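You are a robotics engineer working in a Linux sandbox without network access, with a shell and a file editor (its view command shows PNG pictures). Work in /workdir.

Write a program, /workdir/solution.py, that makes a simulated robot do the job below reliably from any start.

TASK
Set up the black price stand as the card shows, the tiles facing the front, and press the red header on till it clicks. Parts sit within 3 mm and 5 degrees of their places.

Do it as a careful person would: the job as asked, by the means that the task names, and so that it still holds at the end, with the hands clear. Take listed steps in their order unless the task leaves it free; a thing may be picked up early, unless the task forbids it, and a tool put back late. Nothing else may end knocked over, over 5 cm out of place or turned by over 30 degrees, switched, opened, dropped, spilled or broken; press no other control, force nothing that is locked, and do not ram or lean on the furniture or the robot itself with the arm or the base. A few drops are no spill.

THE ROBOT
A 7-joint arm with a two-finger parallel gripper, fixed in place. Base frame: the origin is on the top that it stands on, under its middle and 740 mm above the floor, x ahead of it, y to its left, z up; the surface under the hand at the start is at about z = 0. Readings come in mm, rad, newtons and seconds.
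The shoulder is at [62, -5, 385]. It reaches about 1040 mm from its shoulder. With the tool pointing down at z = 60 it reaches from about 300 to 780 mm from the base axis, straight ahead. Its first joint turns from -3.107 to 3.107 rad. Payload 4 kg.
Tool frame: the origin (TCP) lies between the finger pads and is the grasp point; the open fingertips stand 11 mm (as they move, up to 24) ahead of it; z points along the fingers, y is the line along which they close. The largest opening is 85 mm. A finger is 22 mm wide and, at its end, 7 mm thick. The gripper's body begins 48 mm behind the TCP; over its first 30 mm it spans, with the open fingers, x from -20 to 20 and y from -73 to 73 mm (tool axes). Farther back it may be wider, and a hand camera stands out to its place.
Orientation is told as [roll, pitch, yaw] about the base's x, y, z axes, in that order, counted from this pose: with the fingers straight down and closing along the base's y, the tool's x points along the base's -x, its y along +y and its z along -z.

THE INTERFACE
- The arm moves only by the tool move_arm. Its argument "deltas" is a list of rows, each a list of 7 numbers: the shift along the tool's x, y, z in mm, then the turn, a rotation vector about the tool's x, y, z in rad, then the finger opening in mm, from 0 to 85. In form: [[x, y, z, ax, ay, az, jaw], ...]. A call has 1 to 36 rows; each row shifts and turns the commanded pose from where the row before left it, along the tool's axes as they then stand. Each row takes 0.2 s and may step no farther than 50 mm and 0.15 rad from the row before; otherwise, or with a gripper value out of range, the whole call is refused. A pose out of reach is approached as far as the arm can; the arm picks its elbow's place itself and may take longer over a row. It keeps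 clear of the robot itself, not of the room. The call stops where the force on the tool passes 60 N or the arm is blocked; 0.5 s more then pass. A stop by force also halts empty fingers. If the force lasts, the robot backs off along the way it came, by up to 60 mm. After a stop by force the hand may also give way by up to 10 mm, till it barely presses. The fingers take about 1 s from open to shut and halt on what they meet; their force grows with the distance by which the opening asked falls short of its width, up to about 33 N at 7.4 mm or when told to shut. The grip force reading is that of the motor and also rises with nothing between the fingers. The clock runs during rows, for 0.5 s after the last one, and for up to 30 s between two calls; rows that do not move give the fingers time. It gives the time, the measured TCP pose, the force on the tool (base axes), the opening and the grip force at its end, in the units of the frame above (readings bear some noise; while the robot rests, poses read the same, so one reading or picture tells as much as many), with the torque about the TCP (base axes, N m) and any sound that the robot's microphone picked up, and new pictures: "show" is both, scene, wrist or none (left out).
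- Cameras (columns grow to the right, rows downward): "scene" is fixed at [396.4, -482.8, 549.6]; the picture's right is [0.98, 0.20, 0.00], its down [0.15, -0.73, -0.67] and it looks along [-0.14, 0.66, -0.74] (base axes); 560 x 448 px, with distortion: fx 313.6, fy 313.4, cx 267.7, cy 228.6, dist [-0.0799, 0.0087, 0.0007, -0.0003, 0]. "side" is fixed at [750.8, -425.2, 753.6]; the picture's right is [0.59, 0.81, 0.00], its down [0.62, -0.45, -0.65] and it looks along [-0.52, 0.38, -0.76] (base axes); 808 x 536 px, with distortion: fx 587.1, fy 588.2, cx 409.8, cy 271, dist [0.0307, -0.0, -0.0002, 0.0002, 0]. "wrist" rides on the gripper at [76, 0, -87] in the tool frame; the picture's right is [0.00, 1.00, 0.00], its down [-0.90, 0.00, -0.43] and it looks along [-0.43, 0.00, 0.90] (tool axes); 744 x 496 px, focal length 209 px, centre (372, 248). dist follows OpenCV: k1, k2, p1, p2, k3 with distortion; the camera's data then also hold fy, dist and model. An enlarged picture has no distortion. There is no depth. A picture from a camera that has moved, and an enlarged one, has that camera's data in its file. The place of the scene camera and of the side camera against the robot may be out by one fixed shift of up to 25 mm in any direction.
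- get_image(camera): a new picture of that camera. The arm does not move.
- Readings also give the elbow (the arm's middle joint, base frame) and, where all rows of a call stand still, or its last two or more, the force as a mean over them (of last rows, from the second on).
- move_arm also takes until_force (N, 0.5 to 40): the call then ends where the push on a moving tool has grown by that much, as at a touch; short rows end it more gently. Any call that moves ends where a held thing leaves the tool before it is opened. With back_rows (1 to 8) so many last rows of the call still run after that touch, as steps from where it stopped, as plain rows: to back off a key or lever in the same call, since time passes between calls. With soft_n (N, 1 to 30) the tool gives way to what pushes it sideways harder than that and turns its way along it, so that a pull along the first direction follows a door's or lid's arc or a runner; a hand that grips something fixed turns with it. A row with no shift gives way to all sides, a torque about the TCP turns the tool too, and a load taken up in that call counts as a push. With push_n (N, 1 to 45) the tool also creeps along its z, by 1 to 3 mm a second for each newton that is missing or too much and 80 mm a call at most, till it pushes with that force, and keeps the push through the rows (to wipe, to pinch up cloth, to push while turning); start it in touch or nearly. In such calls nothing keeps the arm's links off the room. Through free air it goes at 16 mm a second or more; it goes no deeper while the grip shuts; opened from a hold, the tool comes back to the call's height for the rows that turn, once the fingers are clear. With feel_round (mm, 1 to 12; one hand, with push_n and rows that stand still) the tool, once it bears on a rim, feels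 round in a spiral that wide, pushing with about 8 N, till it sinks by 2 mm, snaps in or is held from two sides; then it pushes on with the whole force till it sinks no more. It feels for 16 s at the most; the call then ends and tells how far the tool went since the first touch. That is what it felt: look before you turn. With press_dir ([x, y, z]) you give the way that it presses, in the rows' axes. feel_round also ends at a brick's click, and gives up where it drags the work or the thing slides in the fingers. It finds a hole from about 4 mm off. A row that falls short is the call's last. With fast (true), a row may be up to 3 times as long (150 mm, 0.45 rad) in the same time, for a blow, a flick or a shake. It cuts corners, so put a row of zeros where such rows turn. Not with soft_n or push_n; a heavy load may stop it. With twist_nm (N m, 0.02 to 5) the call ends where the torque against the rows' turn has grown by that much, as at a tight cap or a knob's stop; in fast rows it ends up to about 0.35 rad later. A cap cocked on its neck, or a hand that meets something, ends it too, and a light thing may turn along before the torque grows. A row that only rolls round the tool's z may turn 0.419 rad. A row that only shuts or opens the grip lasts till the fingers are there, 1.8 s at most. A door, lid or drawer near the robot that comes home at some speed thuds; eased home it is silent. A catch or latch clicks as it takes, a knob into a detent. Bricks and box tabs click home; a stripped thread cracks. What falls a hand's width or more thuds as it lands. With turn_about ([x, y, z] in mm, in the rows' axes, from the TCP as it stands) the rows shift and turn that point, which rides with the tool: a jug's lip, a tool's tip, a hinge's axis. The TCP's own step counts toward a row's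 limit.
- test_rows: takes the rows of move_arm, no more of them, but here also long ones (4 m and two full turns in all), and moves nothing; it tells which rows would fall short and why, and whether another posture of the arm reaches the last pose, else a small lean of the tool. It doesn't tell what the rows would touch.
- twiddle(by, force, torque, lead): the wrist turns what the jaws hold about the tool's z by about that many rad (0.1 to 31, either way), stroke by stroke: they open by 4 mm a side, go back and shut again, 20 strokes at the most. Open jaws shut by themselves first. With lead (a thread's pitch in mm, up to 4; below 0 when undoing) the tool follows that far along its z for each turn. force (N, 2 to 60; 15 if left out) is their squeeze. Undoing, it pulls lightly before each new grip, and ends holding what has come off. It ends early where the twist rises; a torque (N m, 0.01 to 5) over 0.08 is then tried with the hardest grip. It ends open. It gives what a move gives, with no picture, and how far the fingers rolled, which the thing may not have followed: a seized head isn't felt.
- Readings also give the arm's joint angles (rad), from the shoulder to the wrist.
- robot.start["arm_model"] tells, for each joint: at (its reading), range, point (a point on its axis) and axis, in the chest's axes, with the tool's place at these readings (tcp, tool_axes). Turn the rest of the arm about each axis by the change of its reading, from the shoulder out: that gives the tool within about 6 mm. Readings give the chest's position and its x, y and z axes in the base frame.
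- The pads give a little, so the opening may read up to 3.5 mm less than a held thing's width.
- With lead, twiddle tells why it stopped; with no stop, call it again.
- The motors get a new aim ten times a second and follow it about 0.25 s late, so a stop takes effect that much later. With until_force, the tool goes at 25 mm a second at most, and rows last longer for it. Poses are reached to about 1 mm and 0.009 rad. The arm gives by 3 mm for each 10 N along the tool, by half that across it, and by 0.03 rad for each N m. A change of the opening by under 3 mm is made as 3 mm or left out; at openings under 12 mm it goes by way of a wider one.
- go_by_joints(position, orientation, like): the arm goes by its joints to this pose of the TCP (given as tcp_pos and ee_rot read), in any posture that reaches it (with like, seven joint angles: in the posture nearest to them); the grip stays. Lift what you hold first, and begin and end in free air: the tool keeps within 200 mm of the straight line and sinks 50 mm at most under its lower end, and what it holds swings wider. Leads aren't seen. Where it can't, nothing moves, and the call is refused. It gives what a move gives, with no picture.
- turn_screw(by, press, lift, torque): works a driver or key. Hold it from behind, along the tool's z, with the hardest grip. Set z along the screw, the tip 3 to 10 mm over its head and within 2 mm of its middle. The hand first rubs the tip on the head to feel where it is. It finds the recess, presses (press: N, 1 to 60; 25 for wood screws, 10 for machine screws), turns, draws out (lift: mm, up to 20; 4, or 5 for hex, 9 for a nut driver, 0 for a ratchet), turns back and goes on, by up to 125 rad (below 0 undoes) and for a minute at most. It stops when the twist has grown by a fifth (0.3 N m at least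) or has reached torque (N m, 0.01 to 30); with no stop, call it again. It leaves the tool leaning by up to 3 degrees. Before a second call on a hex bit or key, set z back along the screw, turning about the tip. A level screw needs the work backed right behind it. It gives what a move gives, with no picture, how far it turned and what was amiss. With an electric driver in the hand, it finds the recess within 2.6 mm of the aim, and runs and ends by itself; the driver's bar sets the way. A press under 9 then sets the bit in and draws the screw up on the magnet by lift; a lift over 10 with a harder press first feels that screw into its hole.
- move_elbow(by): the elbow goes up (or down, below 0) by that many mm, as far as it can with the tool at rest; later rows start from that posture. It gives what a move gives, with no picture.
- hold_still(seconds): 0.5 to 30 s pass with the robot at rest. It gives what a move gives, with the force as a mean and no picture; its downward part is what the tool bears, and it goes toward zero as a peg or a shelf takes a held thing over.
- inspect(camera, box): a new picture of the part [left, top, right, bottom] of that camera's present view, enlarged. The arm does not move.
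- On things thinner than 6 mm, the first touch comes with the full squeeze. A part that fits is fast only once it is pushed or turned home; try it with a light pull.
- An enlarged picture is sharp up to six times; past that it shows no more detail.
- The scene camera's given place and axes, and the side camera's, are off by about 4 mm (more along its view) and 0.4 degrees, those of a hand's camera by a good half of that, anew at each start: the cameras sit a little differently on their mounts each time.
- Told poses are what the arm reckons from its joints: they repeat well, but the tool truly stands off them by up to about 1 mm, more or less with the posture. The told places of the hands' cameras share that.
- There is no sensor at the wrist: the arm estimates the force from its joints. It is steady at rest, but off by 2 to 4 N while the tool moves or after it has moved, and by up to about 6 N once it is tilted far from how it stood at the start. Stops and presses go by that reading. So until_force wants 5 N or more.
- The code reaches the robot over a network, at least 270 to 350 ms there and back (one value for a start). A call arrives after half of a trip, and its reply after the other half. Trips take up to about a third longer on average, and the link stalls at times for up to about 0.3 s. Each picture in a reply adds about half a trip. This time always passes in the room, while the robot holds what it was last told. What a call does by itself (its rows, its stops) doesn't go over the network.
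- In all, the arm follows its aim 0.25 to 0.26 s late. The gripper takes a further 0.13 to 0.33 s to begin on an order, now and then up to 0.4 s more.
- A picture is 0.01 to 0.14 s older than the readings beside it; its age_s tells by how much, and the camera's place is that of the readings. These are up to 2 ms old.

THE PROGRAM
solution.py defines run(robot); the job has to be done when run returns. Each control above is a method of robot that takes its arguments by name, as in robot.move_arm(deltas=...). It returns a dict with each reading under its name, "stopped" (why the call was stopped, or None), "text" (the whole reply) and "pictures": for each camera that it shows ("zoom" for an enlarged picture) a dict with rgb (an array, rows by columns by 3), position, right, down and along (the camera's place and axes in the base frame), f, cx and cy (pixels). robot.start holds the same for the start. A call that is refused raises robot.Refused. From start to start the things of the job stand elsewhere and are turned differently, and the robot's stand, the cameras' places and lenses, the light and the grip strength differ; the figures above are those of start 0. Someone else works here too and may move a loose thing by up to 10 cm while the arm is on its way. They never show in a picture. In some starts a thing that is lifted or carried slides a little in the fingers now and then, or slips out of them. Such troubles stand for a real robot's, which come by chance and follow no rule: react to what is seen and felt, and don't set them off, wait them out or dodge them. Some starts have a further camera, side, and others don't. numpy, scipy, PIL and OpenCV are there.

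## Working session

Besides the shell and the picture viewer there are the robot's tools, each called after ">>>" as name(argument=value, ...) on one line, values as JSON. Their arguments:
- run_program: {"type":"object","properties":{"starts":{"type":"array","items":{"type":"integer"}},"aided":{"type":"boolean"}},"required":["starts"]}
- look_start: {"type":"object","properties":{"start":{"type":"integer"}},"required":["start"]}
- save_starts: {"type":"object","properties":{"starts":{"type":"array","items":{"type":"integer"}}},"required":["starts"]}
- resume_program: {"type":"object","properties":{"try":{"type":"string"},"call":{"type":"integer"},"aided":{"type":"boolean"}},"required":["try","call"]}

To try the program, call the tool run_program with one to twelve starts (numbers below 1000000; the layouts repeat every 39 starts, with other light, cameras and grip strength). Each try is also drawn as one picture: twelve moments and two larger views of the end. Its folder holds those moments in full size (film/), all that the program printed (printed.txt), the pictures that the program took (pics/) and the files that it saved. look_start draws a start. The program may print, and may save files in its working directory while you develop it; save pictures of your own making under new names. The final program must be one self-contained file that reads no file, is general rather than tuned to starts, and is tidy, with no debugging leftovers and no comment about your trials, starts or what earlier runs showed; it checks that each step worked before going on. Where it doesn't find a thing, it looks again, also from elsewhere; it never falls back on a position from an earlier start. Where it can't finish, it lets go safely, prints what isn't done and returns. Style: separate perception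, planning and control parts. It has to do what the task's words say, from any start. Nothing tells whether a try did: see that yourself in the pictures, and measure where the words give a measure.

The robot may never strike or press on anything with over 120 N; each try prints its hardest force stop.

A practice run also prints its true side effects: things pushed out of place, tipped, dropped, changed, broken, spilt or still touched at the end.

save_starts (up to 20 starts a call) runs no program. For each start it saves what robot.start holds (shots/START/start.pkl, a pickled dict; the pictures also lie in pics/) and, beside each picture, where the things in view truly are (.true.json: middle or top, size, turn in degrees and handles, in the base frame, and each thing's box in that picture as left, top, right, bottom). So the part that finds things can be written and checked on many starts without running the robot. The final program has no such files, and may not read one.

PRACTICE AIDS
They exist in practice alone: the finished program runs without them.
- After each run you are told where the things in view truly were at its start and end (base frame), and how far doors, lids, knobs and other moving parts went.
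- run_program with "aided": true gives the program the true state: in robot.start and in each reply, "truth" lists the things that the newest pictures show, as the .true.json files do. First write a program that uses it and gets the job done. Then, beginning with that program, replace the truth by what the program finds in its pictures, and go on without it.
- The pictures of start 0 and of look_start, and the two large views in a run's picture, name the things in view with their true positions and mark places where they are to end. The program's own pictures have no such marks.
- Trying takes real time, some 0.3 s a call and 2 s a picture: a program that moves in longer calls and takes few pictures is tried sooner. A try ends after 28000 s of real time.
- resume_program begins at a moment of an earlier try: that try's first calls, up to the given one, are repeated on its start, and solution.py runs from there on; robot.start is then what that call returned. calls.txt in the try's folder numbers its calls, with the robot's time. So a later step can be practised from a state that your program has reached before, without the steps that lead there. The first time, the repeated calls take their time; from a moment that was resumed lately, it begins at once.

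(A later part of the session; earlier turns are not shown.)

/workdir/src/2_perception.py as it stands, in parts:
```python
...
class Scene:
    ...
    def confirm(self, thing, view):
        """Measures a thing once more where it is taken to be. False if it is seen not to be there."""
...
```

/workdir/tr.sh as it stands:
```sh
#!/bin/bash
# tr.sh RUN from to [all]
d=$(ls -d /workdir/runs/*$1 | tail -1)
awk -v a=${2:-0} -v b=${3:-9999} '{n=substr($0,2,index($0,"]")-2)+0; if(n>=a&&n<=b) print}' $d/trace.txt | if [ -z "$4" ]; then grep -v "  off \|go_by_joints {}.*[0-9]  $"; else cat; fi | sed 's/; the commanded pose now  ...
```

>>> run_program(starts=[4,5,6,12], aided=true)

```text
start 4: the program ran to its end; ended at 962 s after 389 calls; force stops 0; side effects: none; picture: runs/017_start4/film.png
truly, at the start (base frame, mm): price stand middle [521.0, 121.0, 42.0], turned -146.0 degrees; currency tile middle [741.0, 231.0, 39.0], turned -106.0 degrees; number two tile middle [685.0, 323.0, 39.0], turned -106.0 degrees; number six tile middle [292.0, -36.0, 39.0], turned -116.0 degrees; number two tile middle [333.0, -135.0, 39.0], turned -116.0 degrees; sale header middle [589.0, 54.0, 18.0], turned -132.0 degrees
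truly, at the end (base frame, mm): price stand middle [521.0, 121.0, 42.0], turned -146.0 degrees; currency tile middle [461.0, 232.0, 30.0], turned 89.0 degrees; number two tile middle [540.0, 134.0, 43.0], turned -146.0 degrees; number six tile middle [502.0, 109.0, 43.0], turned -146.0 degrees; number two tile middle [464.0, 83.0, 43.0], turned -146.0 degrees; sale header middle [589.0, 54.0, 18.0], turned -132.0 degrees; number nine tile middle [664.0, 254.0, 39.0], turned -106.0 degrees; tile holder middle [713.0, 277.0, 9.0], turned -106.0 degrees; number three tile middle [761.0, 300.0, 39.0], turned -106.0 degrees; number nine tile middle [364.0, -70.0, 39.0], turned -115.0 degrees; price change card middle [705.0, -42.0, 133.0], turned -131.0 degrees; tile holder middle [312.0, -86.0, 9.0], turned -116.0 degrees
Trying again, as the tile slipped out of the fingers.
Trying again, as the tile slipped out of the fingers.
Trying again, as the tile slipped out of the fingers.
Trying again, as the tile slipped out of the fingers.
Trying again, as the tile slipped out of the fingers.
Trying again, as the tile did not come to rest in its place.
Trying again, as the tile did not come to rest in its place.
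Trying again, as the tile did not come to rest in its place.
Trying again, as the tile did not come to rest in its place.
Trying again, as the tile did not come to rest in its place.
Trying again, as the tile did not come to rest in its place.
Trying again, as the tile did not come to rest in its place.
Trying again, as the tile did not come to rest in its place.
Trying again, as the stand is not where it was.
Trying again, as the tile did not come to rest in its place.
Trying again, as the tile did not come to rest in its place.
Stopped, as the tile did not come to rest in its place: 1 of the tiles still to be set, the header not pressed on.
calls 389 cpu 58

start 5: the program ran to its end; ended at 879 s after 356 calls; force stops 0; side effects: none; picture: runs/017_start5/film.png
truly, at the start (base frame, mm): price stand middle [346.0, 76.0, 42.0], turned -39.0 degrees; currency tile middle [188.0, 348.0, 39.0], turned -17.0 degrees; number two tile middle [95.0, 293.0, 39.0], turned -17.0 degrees; number six tile middle [410.0, -174.0, 39.0], turned -41.0 degrees; number two tile middle [516.0, -162.0, 39.0], turned -41.0 degrees; sale header middle [374.0, 173.0, 18.0], turned -48.0 degrees; price change card middle [529.0, 233.0, 133.0], turned -39.0 degrees; number nine tile middle [164.0, 272.0, 39.0], turned -17.0 degrees
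truly, at the end (base frame, mm): price stand middle [346.0, 76.0, 42.0], turned -39.0 degrees; currency tile middle [293.0, 119.0, 43.0], turned -39.0 degrees; number two tile middle [329.0, 91.0, 43.0], turned -39.0 degrees; number six tile middle [281.0, 379.0, 7.0], turned 0.0 degrees; number two tile middle [516.0, -162.0, 39.0], turned -41.0 degrees; sale header middle [374.0, 173.0, 18.0], turned -48.0 degrees; number three tile middle [119.0, 369.0, 39.0], turned -17.0 degrees; number nine tile middle [164.0, 272.0, 39.0], turned -17.0 degrees; tile holder middle [142.0, 320.0, 9.0], turned -17.0 degrees; price change card middle [529.0, 233.0, 133.0], turned -39.0 degrees
Trying again, as the tile slipped out of the fingers.
Trying again, as the tile slipped out of the fingers.
Trying again, as the tile slipped out of the fingers.
Trying again, as the tile slipped out of the fingers.
Stopped, as the tile slipped out of the fingers: 2 of the tiles still to be set, the header not pressed on.
calls 356 cpu 95

start 6: the program ran to its end; ended at 1139 s after 428 calls; force stops 0; side effects: none; picture: runs/017_start6/film.png
truly, at the start (base frame, mm): price stand middle [483.0, 124.0, 42.0], turned -118.0 degrees; currency tile middle [665.0, 323.0, 39.0], turned -135.0 degrees; number two tile middle [659.0, 431.0, 39.0], turned -135.0 degrees; number six tile middle [333.0, -45.0, 39.0], turned -152.0 degrees; number two tile middle [307.0, -149.0, 39.0], turned -152.0 degrees; sale header middle [569.0, 23.0, 18.0], turned -132.0 degrees; price change card middle [744.0, -6.0, 133.0], turned -136.0 degrees; number nine tile middle [370.0, -115.0, 39.0], turned -152.0 degrees; tile holder middle [320.0, -97.0, 9.0], turned -152.0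 degrees; number four tile middle [269.0, -78.0, 39.0], turned -152.0 degrees
truly, at the end (base frame, mm): price stand middle [483.0, 124.0, 42.0], turned -119.0 degrees; currency tile middle [516.0, 185.0, 43.0], turned -119.0 degrees; number two tile middle [495.0, 145.0, 43.0], turned -119.0 degrees; number six tile middle [473.0, 104.0, 43.0], turned -118.0 degrees; number two tile middle [450.0, 64.0, 43.0], turned -119.0 degrees; sale header middle [483.0, 124.0, 92.0], turned -119.0 degrees; number nine tile middle [369.0, -113.0, 39.0], turned -152.0 degrees; number four tile middle [268.0, -76.0, 39.0], turned -152.0 degrees; tile holder middle [318.0, -94.0, 9.0], turned -152.0 degrees; number nine tile middle [608.0, 380.0, 39.0], turned -135.0 degrees; price change card middle [744.0, -6.0, 133.0], turned -136.0 degrees; tile holder middle [662.0, 377.0, 9.0], turned -135.0 degrees; number three tile middle [716.0, 374.0, 39.0], turned -135.0 degrees
Trying again, as the tile slipped out of the fingers.
Trying again, as the tile slipped out of the fingers.
Trying again, as the tile slipped out of the fingers.
Trying again, as the tile slipped out of the fingers.
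Trying again, as the tile slipped out of the fingers.
Trying again, as go_by_joints was refused: it found no way there; nothing moved.
Trying again, as the tile slipped out of the fingers.
Trying again, as the header slipped out of the fingers.
Trying again, as the header is not where it was.
solution.py:575: RuntimeWarning: invalid value encountered in divide
  scores += (lines.support(points, directions, 2.0) * facing).sum(1) / facing.sum(1)
The price stand is set up as the card shows, and the header has clicked on.
calls 427 cpu 98

start 12: the program ran to its end; ended at 264 s after 115 calls; force stops 0; side effects: none; picture: runs/017_start12/film.png
truly, at the start (base frame, mm): price stand middle [403.0, -255.0, 42.0], turned -2.0 degrees; currency tile middle [619.0, -434.0, 39.0], turned -175.0 degrees; number two tile middle [683.0, -348.0, 39.0], turned -175.0 degrees; number six tile middle [107.0, -215.0, 39.0], turned 158.0 degrees; number two tile middle [10.0, -263.0, 39.0], turned 158.0 degrees; sale header middle [334.0, -372.0, 11.0], turned 7.0 degrees
truly, at the end (base frame, mm): price stand middle [403.0, -255.0, 42.0], turned -2.0 degrees; currency tile middle [619.0, -434.0, 39.0], turned -175.0 degrees; number two tile middle [683.0, -348.0, 39.0], turned -175.0 degrees; number six tile middle [249.0, -183.0, 7.0], turned 116.0 degrees; number two tile middle [10.0, -263.0, 39.0], turned 158.0 degrees; sale header middle [334.0, -372.0, 11.0], turned 7.0 degrees; number nine tile middle [77.0, -289.0, 39.0], turned 158.0 degrees; number four tile middle [40.0, -189.0, 39.0], turned 158.0 degrees; tile holder middle [58.0, -239.0, 9.0], turned 158.0 degrees; number nine tile middle [611.0, -355.0, 39.0], turned -175.0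 degrees; price change card middle [330.0, -552.0, 133.0], turned 177.0 degrees; tile holder middle [651.0, -391.0, 9.0], turned -175.0 degrees
Trying again, as the tile slipped out of the fingers.
Trying again, as go_by_joints was refused: it found no way there; nothing moved.
Trying again, as go_by_joints was refused: it found no way there; nothing moved.
Trying again, as go_by_joints was refused: it found no way there; nothing moved.
Trying again, as go_by_joints was refused: it found no way there; nothing moved.
Trying again, as go_by_joints was refused: it found no way there; nothing moved.
Trying again, as go_by_joints was refused: it found no way there; nothing moved.
Trying again, as go_by_joints was refused: it found no way there; nothing moved.
Trying again, as go_by_joints was refused: it found no way there; nothing moved.
Trying again, as go_by_joints was refused: it found no way there; nothing moved.
Trying again, as go_by_joints was refused: it found no way there; nothing moved.
Trying again, as go_by_joints was refused: it found no way there; nothing moved.
Stopped, as go_by_joints was refused: it found no way there; nothing moved: 4 of the tiles still to be set, the header not pressed on.
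calls 103 cpu 20
```

```bash
cd /workdir && cat > ts.sh <<'E'
#!/bin/bash
# short trace
W=300 ./tr.sh $1 ${2:-0} ${3:-9999} | grep -v "move_arm {}\|move_arm uf.*w [0-9.]*  $\|confirm.*True\|hold_still\|in_hand\|evidence\|read .* True" | sed 's/ lens \[.*//; s/ tw\[[^]]*\]//' | cut -c1-${W:-190}
E
chmod +x ts.sh; ./ts.sh 017_start4 28 300 | tail -32; echo; ./ts.sh 017_start12 26 120
```

```text
[ 70] move tile (333.3 -134.1 39.3 y-115.3 t0.1) -> (463.9 83.5 42.7 y-146.0 t0.0) cost 1.3 w14 lean 0/0 grip [-0.    0.   26.48]
[ 83] LET FALL carry (356.2 -94.9 162.2 y59.2 t179.7)
[ 83] RECOVER the tile slipped out of the fingers
[ 91] tumbled tile (373.1 -152.4 18.3 y65.0 t110.0)err[0.4 0.2 1.3 y1.0 tilt112] (371.9 -152.1 13.4 y65.1 t82.6)err[0.5 -0.9 -3.6 y1.1 tilt112] (351.0 -130.5 61.6 y69.1 t23.1)err[-9.7 -29.2 
[ 95] settle tile True (373.0 -152.5 17.4 y64.7 t110.4) m1.00/90 err[0.5 0.2 0.4 y0.7 tilt112]
[ 95] move tile (373.0 -152.5 17.4 y-115.3 t110.4) -> (460.0 -190.0 7.0 y135.0 t90.0) cost 5.1 w40 lean 20/0 grip [  0.   -24.64   0.  ]
[105]     go_by_joints {} [ 411.  -168.2  137.6] F [1.3 1.  0.8] w 5.3 STOP the held thing left the tool; the commanded pose is now the measured one HEARD thud
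[105] RECOVER the tile slipped out of the fingers
[115] tumbled tile (325.2 -127.7 25.5 y36.4 t88.6)err[-0.2 -0.7 0.5 y0.4 tilt90] (328.5 -132.1 26.4 y36.3 t90.8)err[-0.2 -6.2 1.4 y0.3 tilt90] (364.8 -69.1 84.5 y-113.7 t10.9)err[-1.2 0.4 45
[119] settle tile True (325.6 -128.0 25.2 y36.4 t89.5) m0.97/78 err[-0.1 -1.1 0.2 y0.4 tilt90]
[119] move tile (325.6 -128.0 25.2 y36.4 t90.5) -> (400.0 200.0 30.0 y0.0 t0.0) cost 13.9 w40 lean 30/60 grip [ 0.   21.34 12.32]
[135]     move_arm uf10.0} [400.4 221.2  44. ] F [ 0.5 -0.8  0. ] w 40.0 STOP stopped in row 17: touch 
[138] move tile (399.1 200.0 30.3 y-0.2 t0.1) -> (463.9 83.5 42.7 y-146.0 t0.0) cost 0.5 w14 lean 0/0 grip [-0.    0.   26.48]
[156]     move_arm uf10.0} [464.2  83.5  74. ] F [1.1 1.1 0.8] w 14.0 STOP stopped in row 17: touch 
[159] move tile (684.5 322.7 39.0 y-106.3 t0.0) -> (540.4 135.0 42.7 y-146.1 t0.1) cost 1.1 w14 lean 15/15 grip [ 1.85  0.   25.58]
[172] LET FALL carry (566.1 169.0 161.0 y41.1 t164.9)
[172] RECOVER the tile slipped out of the fingers
[180] tumbled tile (567.0 168.4 57.7 y42.0 t0.1)err[-1.1 0.4 -0.3 y1.0 tilt0] (574.6 174.3 67.5 y-32.8 t89.5)err[-10.6 0.9 9.5 y-73.8 tilt0] (560.3 162.4 67.2 y47.5 t91.2)err[8.0 0.5 9.2 y6.
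[184] settle tile True (566.8 168.6 57.9 y43.4 t0.3) m0.98/90 err[-1.0 0.1 -0.1 y2.4 tilt0]
[184] move tile (566.8 168.6 57.9 y-136.6 t0.3) -> (540.4 135.0 42.7 y-146.1 t0.1) cost 0.5 w14 lean 0/0 grip [-0.    0.   21.48]
[201]     move_arm uf10.0} [540.6 134.4  65.3] F [0.7 1.3 2.4] w 14.0 STOP stopped in row 16: touch 
[204] move tile (740.9 231.7 39.6 y-106.4 t0.1) -> (578.5 160.3 42.6 y-146.1 t0.1) cost 1.2 w14 lean 15/15 grip [ 1.85  0.   25.58]
[217] LET FALL carry (719.2 221.4 160.1 y68.3 t165.0)
[217] RECOVER the tile slipped out of the fingers
[225] tumbled tile (719.1 224.3 48.2 y68.4 t179.8)err[-0.4 -0.0 0.2 y0.4 tilt0] (723.0 232.8 57.7 y-59.4 t91.1)err[-9.6 0.4 9.7 y52.6 tilt0] (716.0 215.2 58.0 y4.0 t90.7)err[9.3 0.5 10.0 y-6
[229] settle tile True (719.0 224.1 48.6 y68.9 t179.9) m0.97/90 err[-0.1 -0.1 0.6 y0.9 tilt0]
[229] move tile (719.0 224.1 48.6 y-111.1 t0.1) -> (578.5 160.3 42.6 y-146.1 t0.1) cost 1.2 w14 lean 15/15 grip [ 1.85  0.   25.58]
[247] RECOVER the tile did not come to rest in its place
[259] RECOVER the tile did not come to rest in its place
[271] RECOVER the tile did not come to rest in its place
[283] RECOVER the tile did not come to rest in its place
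[295] RECOVER the tile did not come to rest in its place

[ 27] settle stand True (403.4 -254.8 -0.0 y-1.4 t0.0) m0.94/320 err[0.4 0.2 -0.0 y0.6 tilt0]
[ 27] likeness [[0.97, -0.12, -0.17], [0.99, 0.98, 0.48], [0.98, 0.62, 0.61], [0.99, 0.98, 0.49]]
[ 27] move tile (106.9 -215.1 39.0 y158.4 t0.0) -> (426.4 -255.3 43.0 y-1.4 t0.0) cost 2.9 w14 lean 15/15 grip [-6.85  0.   25.58]
[ 40] LET FALL carry (186.0 -226.4 160.2 y-59.2 t164.8)
[ 40] RECOVER the tile slipped out of the fingers
[ 48] tumbled tile (207.0 -205.4 7.0 y-63.9 t89.1)err[0.6 -0.3 0.0 y0.1 tilt90] (212.1 -202.9 7.5 y116.1 t89.9)err[0.5 -6.0 0.5 y0.1 tilt90] (204.8 -205.8 11.8 y116.4 t89.1)err[1.1 1.9 4.8 y
[ 52] settle tile True (206.9 -205.8 7.0 y-63.9 t88.7) m0.96/80 err[0.2 -0.0 0.0 y0.1 tilt90]
[ 52] read tile False (206.9 -205.8 7.0 y-63.9 t88.7)
[ 54] settle tile True (207.0 -205.8 7.1 y-63.9 t88.6) m0.98/125 err[0.2 -0.1 0.1 y0.1 tilt90]
[ 54] read tile False (207.0 -205.8 7.1 y-63.9 t88.6)
[ 56] settle tile True (207.0 -205.9 7.1 y-64.0 t88.7) m0.89/170 err[0.1 -0.1 0.1 y0.0 tilt90]
[ 56] move tile (207.0 -205.9 7.1 y116.0 t88.7) -> (426.4 -255.3 43.0 y-1.4 t0.0) cost 13.1 w40 lean 29/60 grip [ 0.   21.34 27.32]
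[ 65] RECOVER go_by_joints was refused: it found no way there; nothing moved
[ 69] RECOVER go_by_joints was refused: it found no way there; nothing moved
[ 73] RECOVER go_by_joints was refused: it found no way there; nothing moved
[ 78] RECOVER go_by_joints was refused: it found no way there; nothing moved
[ 80] RECOVER go_by_joints was refused: it found no way there; nothing moved
[ 82] RECOVER go_by_joints was refused: it found no way there; nothing moved
[ 84] RECOVER go_by_joints was refused: it found no way there; nothing moved
[ 86] RECOVER go_by_joints was refused: it found no way there; nothing moved
[ 88] RECOVER go_by_joints was refused: it found no way there; nothing moved
[ 90] RECOVER go_by_joints was refused: it found no way there; nothing moved
[ 94] RECOVER go_by_joints was refused: it found no way there; nothing moved
[ 99]     move_arm uf10.0} [ 274.5 -170.3   29.1] F [ 0.4 -0.2  0.6] w 40.2 STOP stopped in row 15: touch 
```

```bash
cd /workdir && ./ts.sh 017_start5 130 400 | cut -c1-170
```

```text
[132] LET FALL carry (371.3 24.3 156.1 y-38.9 t179.7)
[132] RECOVER the tile slipped out of the fingers
[140] tumbled tile (350.9 -21.3 7.3 y-40.2 t88.2)err[0.2 -0.3 0.3 y-0.2 tilt90] (367.3 69.3 58.0 y48.3 t89.3)err[43.4 7.2 15.0 y87.3 tilt0] (381.4 57.1 57.0 y43.2 t92.2)e
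[144] settle tile True (351.2 -21.4 7.2 y-39.9 t89.5) m1.00/72 err[0.3 -0.2 0.2 y0.1 tilt90]
[144] move tile (351.2 -21.4 7.2 y-39.9 t90.5) -> (280.0 380.0 7.0 y0.0 t90.0) cost 5.3 w40 lean 1/0 grip [  0.    24.64 -15.  ]
[161]     move_arm uf10.0} [280.3 395.5  33. ] F [-0.2  1.1  1.6] w 40.1 STOP stopped in row 16: touch 
[164] move tile (280.2 379.6 7.3 y0.1 t90.0) -> (280.0 380.0 7.0 y0.0 t90.0) cost 4.3 w40 lean 0/0 grip [  0.    24.64 -15.  ]
[179]     move_arm uf10.0} [280.2 393.7  32.2] F [-0.2  0.5  0.1] w 40.1 STOP stopped in row 17: touch 
[182] move tile (280.5 378.3 7.3 y-0.0 t90.0) -> (280.0 380.0 7.0 y0.0 t90.0) cost 4.3 w40 lean 0/0 grip [  0.    24.64 -15.  ]
[197]     move_arm uf10.0} [280.1 394.3  32.2] F [0.6 0.2 1.1] w 40.1 STOP stopped in row 15: touch 
[200] move tile (280.2 378.9 7.3 y0.0 t90.0) -> (280.0 380.0 7.0 y0.0 t90.0) cost 4.3 w40 lean 0/0 grip [  0.    24.64 -15.  ]
[208]     move_arm uf15.0} [280.5 393.5  95.4] F [ 0.3  0.6 -1.4] w 0.0 STOP stopped in row 4: the held thing left the tool; the commanded pose is now the measured one 
[208] RECOVER the tile slipped out of the fingers
[219] tumbled tile (280.3 378.6 7.2 y0.3 t88.6)err[0.3 -0.4 0.2 y0.3 tilt90] (279.6 378.3 16.8 y3.0 t85.0)err[-0.4 -0.7 9.8 y3.0 tilt90]
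[224] settle tile True (280.0 378.6 7.3 y0.1 t88.8) m1.00/70 err[-0.0 -0.4 0.3 y0.1 tilt90]
[224] move tile (280.0 378.6 7.3 y0.1 t91.2) -> (280.0 380.0 7.0 y0.0 t90.0) cost 4.9 w60 lean 1/0 grip [-5.   21.01  0.  ]
[239]     move_arm uf10.0} [275.1 380.2  28.7] F [0.5 0.3 0. ] w 60.0 STOP stopped in row 17: touch 
[242] move tile (279.7 380.1 7.4 y-0.1 t90.0) -> (280.0 380.0 7.0 y0.0 t90.0) cost 4.3 w40 lean 0/0 grip [  0.    24.64 -15.  ]
[259]     move_arm uf10.0} [279.9 395.3  31.9] F [-0.1  1.   1.7] w 40.1 STOP stopped in row 18: touch 
[262] move tile (279.7 380.3 7.4 y0.0 t90.0) -> (280.0 380.0 7.0 y0.0 t90.0) cost 4.3 w40 lean 0/0 grip [  0.    24.64 -15.  ]
[279]     move_arm uf10.0} [280.4 393.2  32.6] F [1.8 1.4 1.3] w 40.1 STOP stopped in row 15: touch 
[282] move tile (280.4 378.6 7.4 y0.0 t90.0) -> (280.0 380.0 7.0 y0.0 t90.0) cost 4.3 w40 lean 0/0 grip [  0.    24.64 -15.  ]
[297]     move_arm uf10.0} [281.  394.7  32.2] F [0.7 0.3 1.6] w 40.1 STOP stopped in row 15: touch 
[300] move tile (280.0 378.9 7.4 y0.1 t90.0) -> (280.0 380.0 7.0 y0.0 t90.0) cost 4.3 w40 lean 0/0 grip [  0.    24.64 -15.  ]
[315]     move_arm uf10.0} [280.7 395.   32.8] F [0.5 1.1 0.1] w 40.1 STOP stopped in row 16: touch 
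[318] move tile (280.6 379.3 7.4 y0.1 t90.0) -> (280.0 380.0 7.0 y0.0 t90.0) cost 4.3 w40 lean 0/0 grip [  0.    24.64 -15.  ]
[333]     move_arm uf10.0} [280.5 393.8  32.8] F [ 0.9  0.8 -0.5] w 40.1 STOP stopped in row 16: touch 
[336] move tile (279.7 377.7 7.2 y0.1 t90.0) -> (280.0 380.0 7.0 y0.0 t90.0) cost 4.3 w40 lean 0/0 grip [  0.    24.64 -15.  ]
[351]     move_arm uf10.0} [280.5 394.6  32. ] F [0.7 1.3 0.8] w 40.1 STOP stopped in row 17: touch 
```

```bash
cd /workdir && ls && cat build.sh && wc -l src/* && cat src/1_geometry.py
```

```text
__pycache__
build.sh
dev
mont.py
old
pics
runs
shots
solution.py
src
start0
tmp
tr.sh
ts.sh
#!/bin/bash
cd /workdir
cat src/[0-9]_*.py > solution.py
cp solution.py dev/clean.py
if [ -n "$1" ]; then cat dev/recorder.py >> solution.py; fi
if [ -n "$2" ]; then cat $2 >> solution.py; fi
python3 -m py_compile solution.py && wc -l dev/clean.py | cut -d' ' -f1
  285 src/1_geometry.py
  639 src/2_perception.py
  390 src/3_planning.py
   70 src/4_control.py
  354 src/5_job.py
 1738 total
"""Set up the price stand as the card shows and press the red header on.

The program has five parts: geometry (frames, boxes, the things' shapes), perception (finding,
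measuring and reading things in pictures), planning (postures, routes, viewpoints, grasps),
control (the arm's calls) and the job itself. Lengths are in mm, angles in rad, and a pose is a
4 x 4 matrix in the robot's base frame.
"""
import itertools
from contextlib import suppress
from dataclasses import dataclass, field

import cv2
import numpy as np
from scipy.spatial.transform import Rotation

# ======================================================================================
# Geometry
# ======================================================================================

X, Y, Z = np.eye(3)
inverse = np.linalg.inv
POINTING_DOWN = np.diag([-1.0, 1.0, -1.0, 1.0])
SIGNS = np.array(list(itertools.product((-1.0, 1.0), repeat=3)))


class Trouble(Exception):
    """A step that did not work."""


def frame(origin=(0, 0, 0), turn=(0, 0, 0)):
    pose = np.eye(4)
    pose[:3, :3] = Rotation.from_rotvec(turn).as_matrix()
    pose[:3, 3] = origin
    return pose


def frame_of_axes(origin, x, y, z):
    pose = np.eye(4)
    pose[:3] = np.column_stack([x, y, z, origin])
    return pose


def level(x, y, yaw, z=0.0):
    return frame((x, y, z), yaw * Z)


def raised(pose, height):
    return frame(height * Z) @ pose


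def carry(pose, points):
    return points @ pose[:3, :3].T + pose[:3, 3]


def unit(vectors):
    return vectors / np.maximum(np.linalg.norm(vectors, axis=-1, keepdims=True), 1e-9)


def apart(a, b):
    """The distance and the angle between two poses."""
    turn = Rotation.from_matrix(a[:3, :3].T @ b[:3, :3])
    return np.linalg.norm(a[:3, 3] - b[:3, 3]), turn.magnitude()


def ramp(value, zero, one):
    return np.clip((value - zero) / (one - zero), 0.0, 1.0)


HALF_TURN = frame(turn=np.pi * Z)


class Boxes:
    """A set of oriented boxes, for collisions and for lines of sight."""

    def __init__(self, frames=(), halves=()):
        self.frames = np.reshape(frames, (-1, 4, 4))
        self.halves = np.reshape(halves, (-1, 3))

    @classmethod
    def spanning(cls, *spans):
        """Boxes along the axes, each given as (x0, x1, y0, y1, z0, z1)."""
        spans = np.reshape(spans, (-1, 3, 2)).astype(float)
        return cls([frame(span.mean(1)) for span in spans], np.ptp(spans, axis=2) / 2)

    @classmethod
    def bar(cls, start, end, across, half_across, half_thick):
        """A bar from start to end whose width lies along the direction `across`."""
        start, end = np.asarray(start, float), np.asarray(end, float)
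        z = unit(end - start)
        x = unit(across - z * (across @ z))
        pose = frame_of_axes((start + end) / 2, x, np.cross(z, x), z)
        return cls([pose], [half_across, half_thick, np.linalg.norm(end - start) / 2 + half_thick])

    def __add__(self, other):
        return Boxes(np.concatenate([self.frames, other.frames]),
                     np.concatenate([self.halves, other.halves]))

    def at(self, pose):
        return Boxes(pose @ self.frames, self.halves)

    def grown(self, by):
        return Boxes(self.frames, self.halves + by)

    def corners(self):
        return np.concatenate([carry(f, SIGNS * h) for f, h in zip(self.frames, self.halves)])

    def contain(self, points):
        inside = np.zeros(points.shape[:-1], bool)
        for back, half in zip(inverse(self.frames), self.halves):
            inside |= (np.abs(carry(back, points)) < half).all(-1)
        return inside

    def hide(self, points, eyes):
        """Whether a box lies between each point and its eye."""
        hidden = np.zeros(np.broadcast_shapes(points.shape, np.shape(eyes))[:-1], bool)
        for back, half in zip(inverse(self.frames), self.halves):
            start = carry(back, points)
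            way = carry(back, eyes) - start
            way = np.where(np.abs(way) < 1e-6, 1e-6, way)
            one, two = (-half - start) / way, (half - start) / way
            enter, leave = np.minimum(one, two).max(-1), np.maximum(one, two).min(-1)
            hidden |= np.maximum(enter, 0) < np.minimum(leave, 1)
        return hidden

    def clearance(self, frames, halves, most=40.0):
        """For each row of `frames` (rows, boxes, 4, 4), a lower bound of its gap to these boxes."""
        rows, count = frames.shape[:2]
        gaps = np.full(rows, most)
        frames, halves = frames.reshape(-1, 4, 4), np.tile(halves, (rows, 1))
        radii = np.linalg.norm(halves, axis=1)
        for back, half in zip(inverse(self.frames), self.halves):
            centres = carry(back, frames[:, :3, 3])
            near = np.flatnonzero((np.abs(centres) - half).max(1) - radii < most)
            axes = (back[:3, :3] @ frames[near, :3, :3]).transpose(0, 2, 1)
            own = np.broadcast_to(np.eye(3), axes.shape)
            crossed = np.cross(axes[:, :, None], own[:, None]).reshape(-1, 9, 3)
            ways = unit(np.concatenate([own, axes, crossed], axis=1))
            spread = np.abs(ways @ axes.transpose(0, 2, 1)) @ halves[near, :, None]
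            gap = np.abs(ways @ centres[near, :, None]) - spread
            gap = gap[..., 0] - np.abs(ways) @ half
            gap[np.linalg.norm(ways, axis=2) < 0.5] = -np.inf
            np.minimum.at(gaps, near // count, gap.max(1))
        return gaps


def box_edges(boxes):
    """Each edge as (start, end, normal of one face, normal of the other)."""
    edges = []
    for pose, half in zip(boxes.frames, boxes.halves):
        axes = pose[:3, :3].T
        for k, i, j in itertools.product(range(3), (-1, 1), (-1, 1)):
            a, b = (k + 1) % 3, (k + 2) % 3
            middle = pose[:3, 3] + i * half[a] * axes[a] + j * half[b] * axes[b]
            reach = half[k] * axes[k]
            edges.append((middle - reach, middle + reach, i * axes[a], j * axes[b]))
    return edges


def drawn_edges(plane, x0, x1, y0, y1):
    """The sides of a rectangle in the x-y plane of the pose `plane`."""
    ring = carry(plane, np.array([(x0, y0, 0), (x1, y0, 0), (x1, y1, 0), (x0, y1, 0)], float))
    return [(ring[i - 1], ring[i], plane[:3, 2], plane[:3, 2]) for i in range(4)]


@dataclass(eq=False)
class Shape:
    """A thing's solid boxes, and its edges as short pieces of five points, each with the normals
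    of its two faces and the width of its bevel."""
    solids: Boxes
    pieces: np.ndarray
    faces: np.ndarray
    bevels: np.ndarray

    @classmethod
    def of(cls, solids, edges=None, piece=12.0, bevel=0.0):
        pieces, faces = [], []
        for start, end, one, two in box_edges(solids) if edges is None else edges:
            length = np.linalg.norm(end - start)
            count = max(2, round(length / piece))
            steps = np.linspace(1.5, length - 1.5, 5 * count)[:, None]
            pieces += list((start + steps * unit(end - start)).reshape(count, 5, 3))
            faces += [(one, two)] * count
        return cls(solids, np.array(pieces), np.array(faces), np.full(len(pieces), bevel))

    def with_parts(self, parts):
        """This shape and others, given as (shape, pose), as one."""
        parts = [(self, np.eye(4)), *parts]
        return Shape(sum((shape.solids.at(pose) for shape, pose in parts), Boxes()),
                     np.concatenate([carry(pose, shape.pieces) for shape, pose in parts]),
                     np.concatenate([shape.faces @ pose[:3, :3].T for shape, pose in parts]),
                     np.concatenate([shape.bevels for shape, _ in parts]))


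# Every thing has its length along x and shows its front towards -y. Tiles and the header have
# their origin in their middle; the stand, the holders and the card have it under their middle.

TILE = Shape.of(Boxes.spanning((-20, 20, -7, 7, -30, 30)), piece=8.0, bevel=0.8)
TILE_FACE = frame((0, -7, 4), np.pi / 2 * X)
TILE_TOP = frame(30 * Z)

HEADER = Shape.of(Boxes.spanning((-114, 114, -11, 11, -18, 18)), bevel=1.0)
HEADER_UNDERSIDE = frame(-18 * Z, np.pi * X)

STAND_TOP, POST_X, PEG_TOP = 28.0, 104.0, 84.0
SLOTS = [frame((x, 0, 43)) for x in (-69, -23, 23, 69)]
HEADER_SEAT = frame(92 * Z)
STAND_FRONT = frame((0, -37.5, 14), np.pi / 2 * X)
STAND_BODY = Boxes.spanning((-120, 120, -37.5, 37.5, 0, STAND_TOP),
                            (-112, -96, -10, 10, STAND_TOP, 74), (96, 112, -10, 10, STAND_TOP, 74))
STAND_PEGS = Boxes.spanning((-108, -100, -4, 4, 74, PEG_TOP), (100, 108, -4, 4, 74, PEG_TOP))
STAND = Shape.of(STAND_BODY + STAND_PEGS, box_edges(STAND_BODY) + [
    edge for slot in SLOTS
    for edge in drawn_edges(frame((slot[0, 3], 0, STAND_TOP)), -21.8, 21.8, -8.8, 8.8)])

HOLDER_TOP = 18.0
HOLDER = Shape.of(Boxes.spanning((-70, 70, -62.5, 62.5, 0, HOLDER_TOP)))
POCKETS = [frame((x, y, 39)) for x in (-36, 36) for y in (-40, 40)]

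CARD_FACE = frame(-92 * Y, np.radians(62) * X)
CARD_SHEET, CARD_TITLE = (-213, 213, 0, 305), (-213, 213, 262, 305)
CARD_BANNER, CARD_PLINTH = (-159.5, 159.5, 163, 205.5), (-171, 171, 37, 75.5)
CARD_POSTS = [(-157.5, -138.5, 75.5, 163), (138.5, 157.5, 75.5, 163)]
CARD_CELLS = [CARD_FACE @ frame((x, 117.6, 0)) for x in (-99.7, -33.2, 33.2, 99.7)]
CARD = Shape.of(Boxes.spanning(CARD_SHEET + (-4, 0)).at(CARD_FACE)
                + Boxes.spanning((-170, 170, 0, 97, 0, 170), (-213, 213, -80, 97, 0, 5)),
                [edge for area in (CARD_SHEET, CARD_TITLE, CARD_BANNER, CARD_PLINTH, *CARD_POSTS)
                 for edge in drawn_edges(CARD_FACE, *area)], piece=20.0)

TABLE = Boxes.spanning((-2000, 2000, -2000, 2000, -100, 0))
ROBOT_BASE = Boxes.spanning((-95, 118, -130, 215, 64, 100), (-95, 100, -75, 150, 0, 64),
                            (14, 106, -50, 50, 100, 430), (-92, -28, 138, 202, 100, 1200))
SHOULDER, MAST = np.array([60.0, 0.0, 385.0]), np.array([-60.0, 170.0])


def fingertip(opening):
    """How far the fingertips stand ahead of the TCP; the fingers swing on links of 57 mm."""
    return np.sqrt(57.4 ** 2 - (opening / 2 - 5.5) ** 2) - 32.9


def pad_boxes(opening):
    """The end of one finger, in the tool's frame."""
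    gap, tip = opening / 2, fingertip(opening)
    return Boxes.spanning((-11, 11, gap, gap + 7, tip - 38, tip), (-8, 8, gap + 7, gap + 14, tip - 45, tip - 3))


def hand_boxes(opening):
    """The hand in the tool's frame: fingers, their links, palm, wrist and camera."""
    gap, tip = opening / 2, fingertip(opening)
    crank = (0, 57 + opening / 17, -64 - opening / 4)
    finger = (pad_boxes(opening) + Boxes.spanning((-15, 15, gap + 1, gap + 24, tip - 54, tip - 38))
              + Boxes.bar((0, gap + 25.7, tip - 51), crank, X, 14, 7)
              + Boxes.bar((0, gap + 7.7, tip - 44.5), (0, 13.2, -77.5), X, 19.5, 6))
    return finger + finger.at(HALF_TURN) + Boxes.spanning(
        (-20, 20, -22, 22, -66, -48), (-20, 20, -62, 62, -95, -64), (-38, 38, -38, 38, -140, -88),
        (-57, -37, -15, 15, -122, -86), (-45, 45, -45, 45, -350, -140), (40, 90, -52, 52, -175, -135))


HAND_CAMERA = Boxes.spanning((38, 102, -15, 15, -128, -84))


@dataclass(eq=False)
class Thing:
    name: str
    shape: Shape
    pose: np.ndarray
    carrier: "Thing" = None
    glyphs: list = field(default_factory=list)
    is_found: bool = False
    is_read: bool = False

    @property
    def boxes(self):
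        return self.shape.solids.at(self.pose)

    @property
    def place(self):
        return self.pose[:3, 3]


def boxes_of(things):
    return sum((thing.boxes for thing in things), Boxes())


def lowest(shape, pose):
    return shape.solids.at(pose).corners()[:, 2].min()
```

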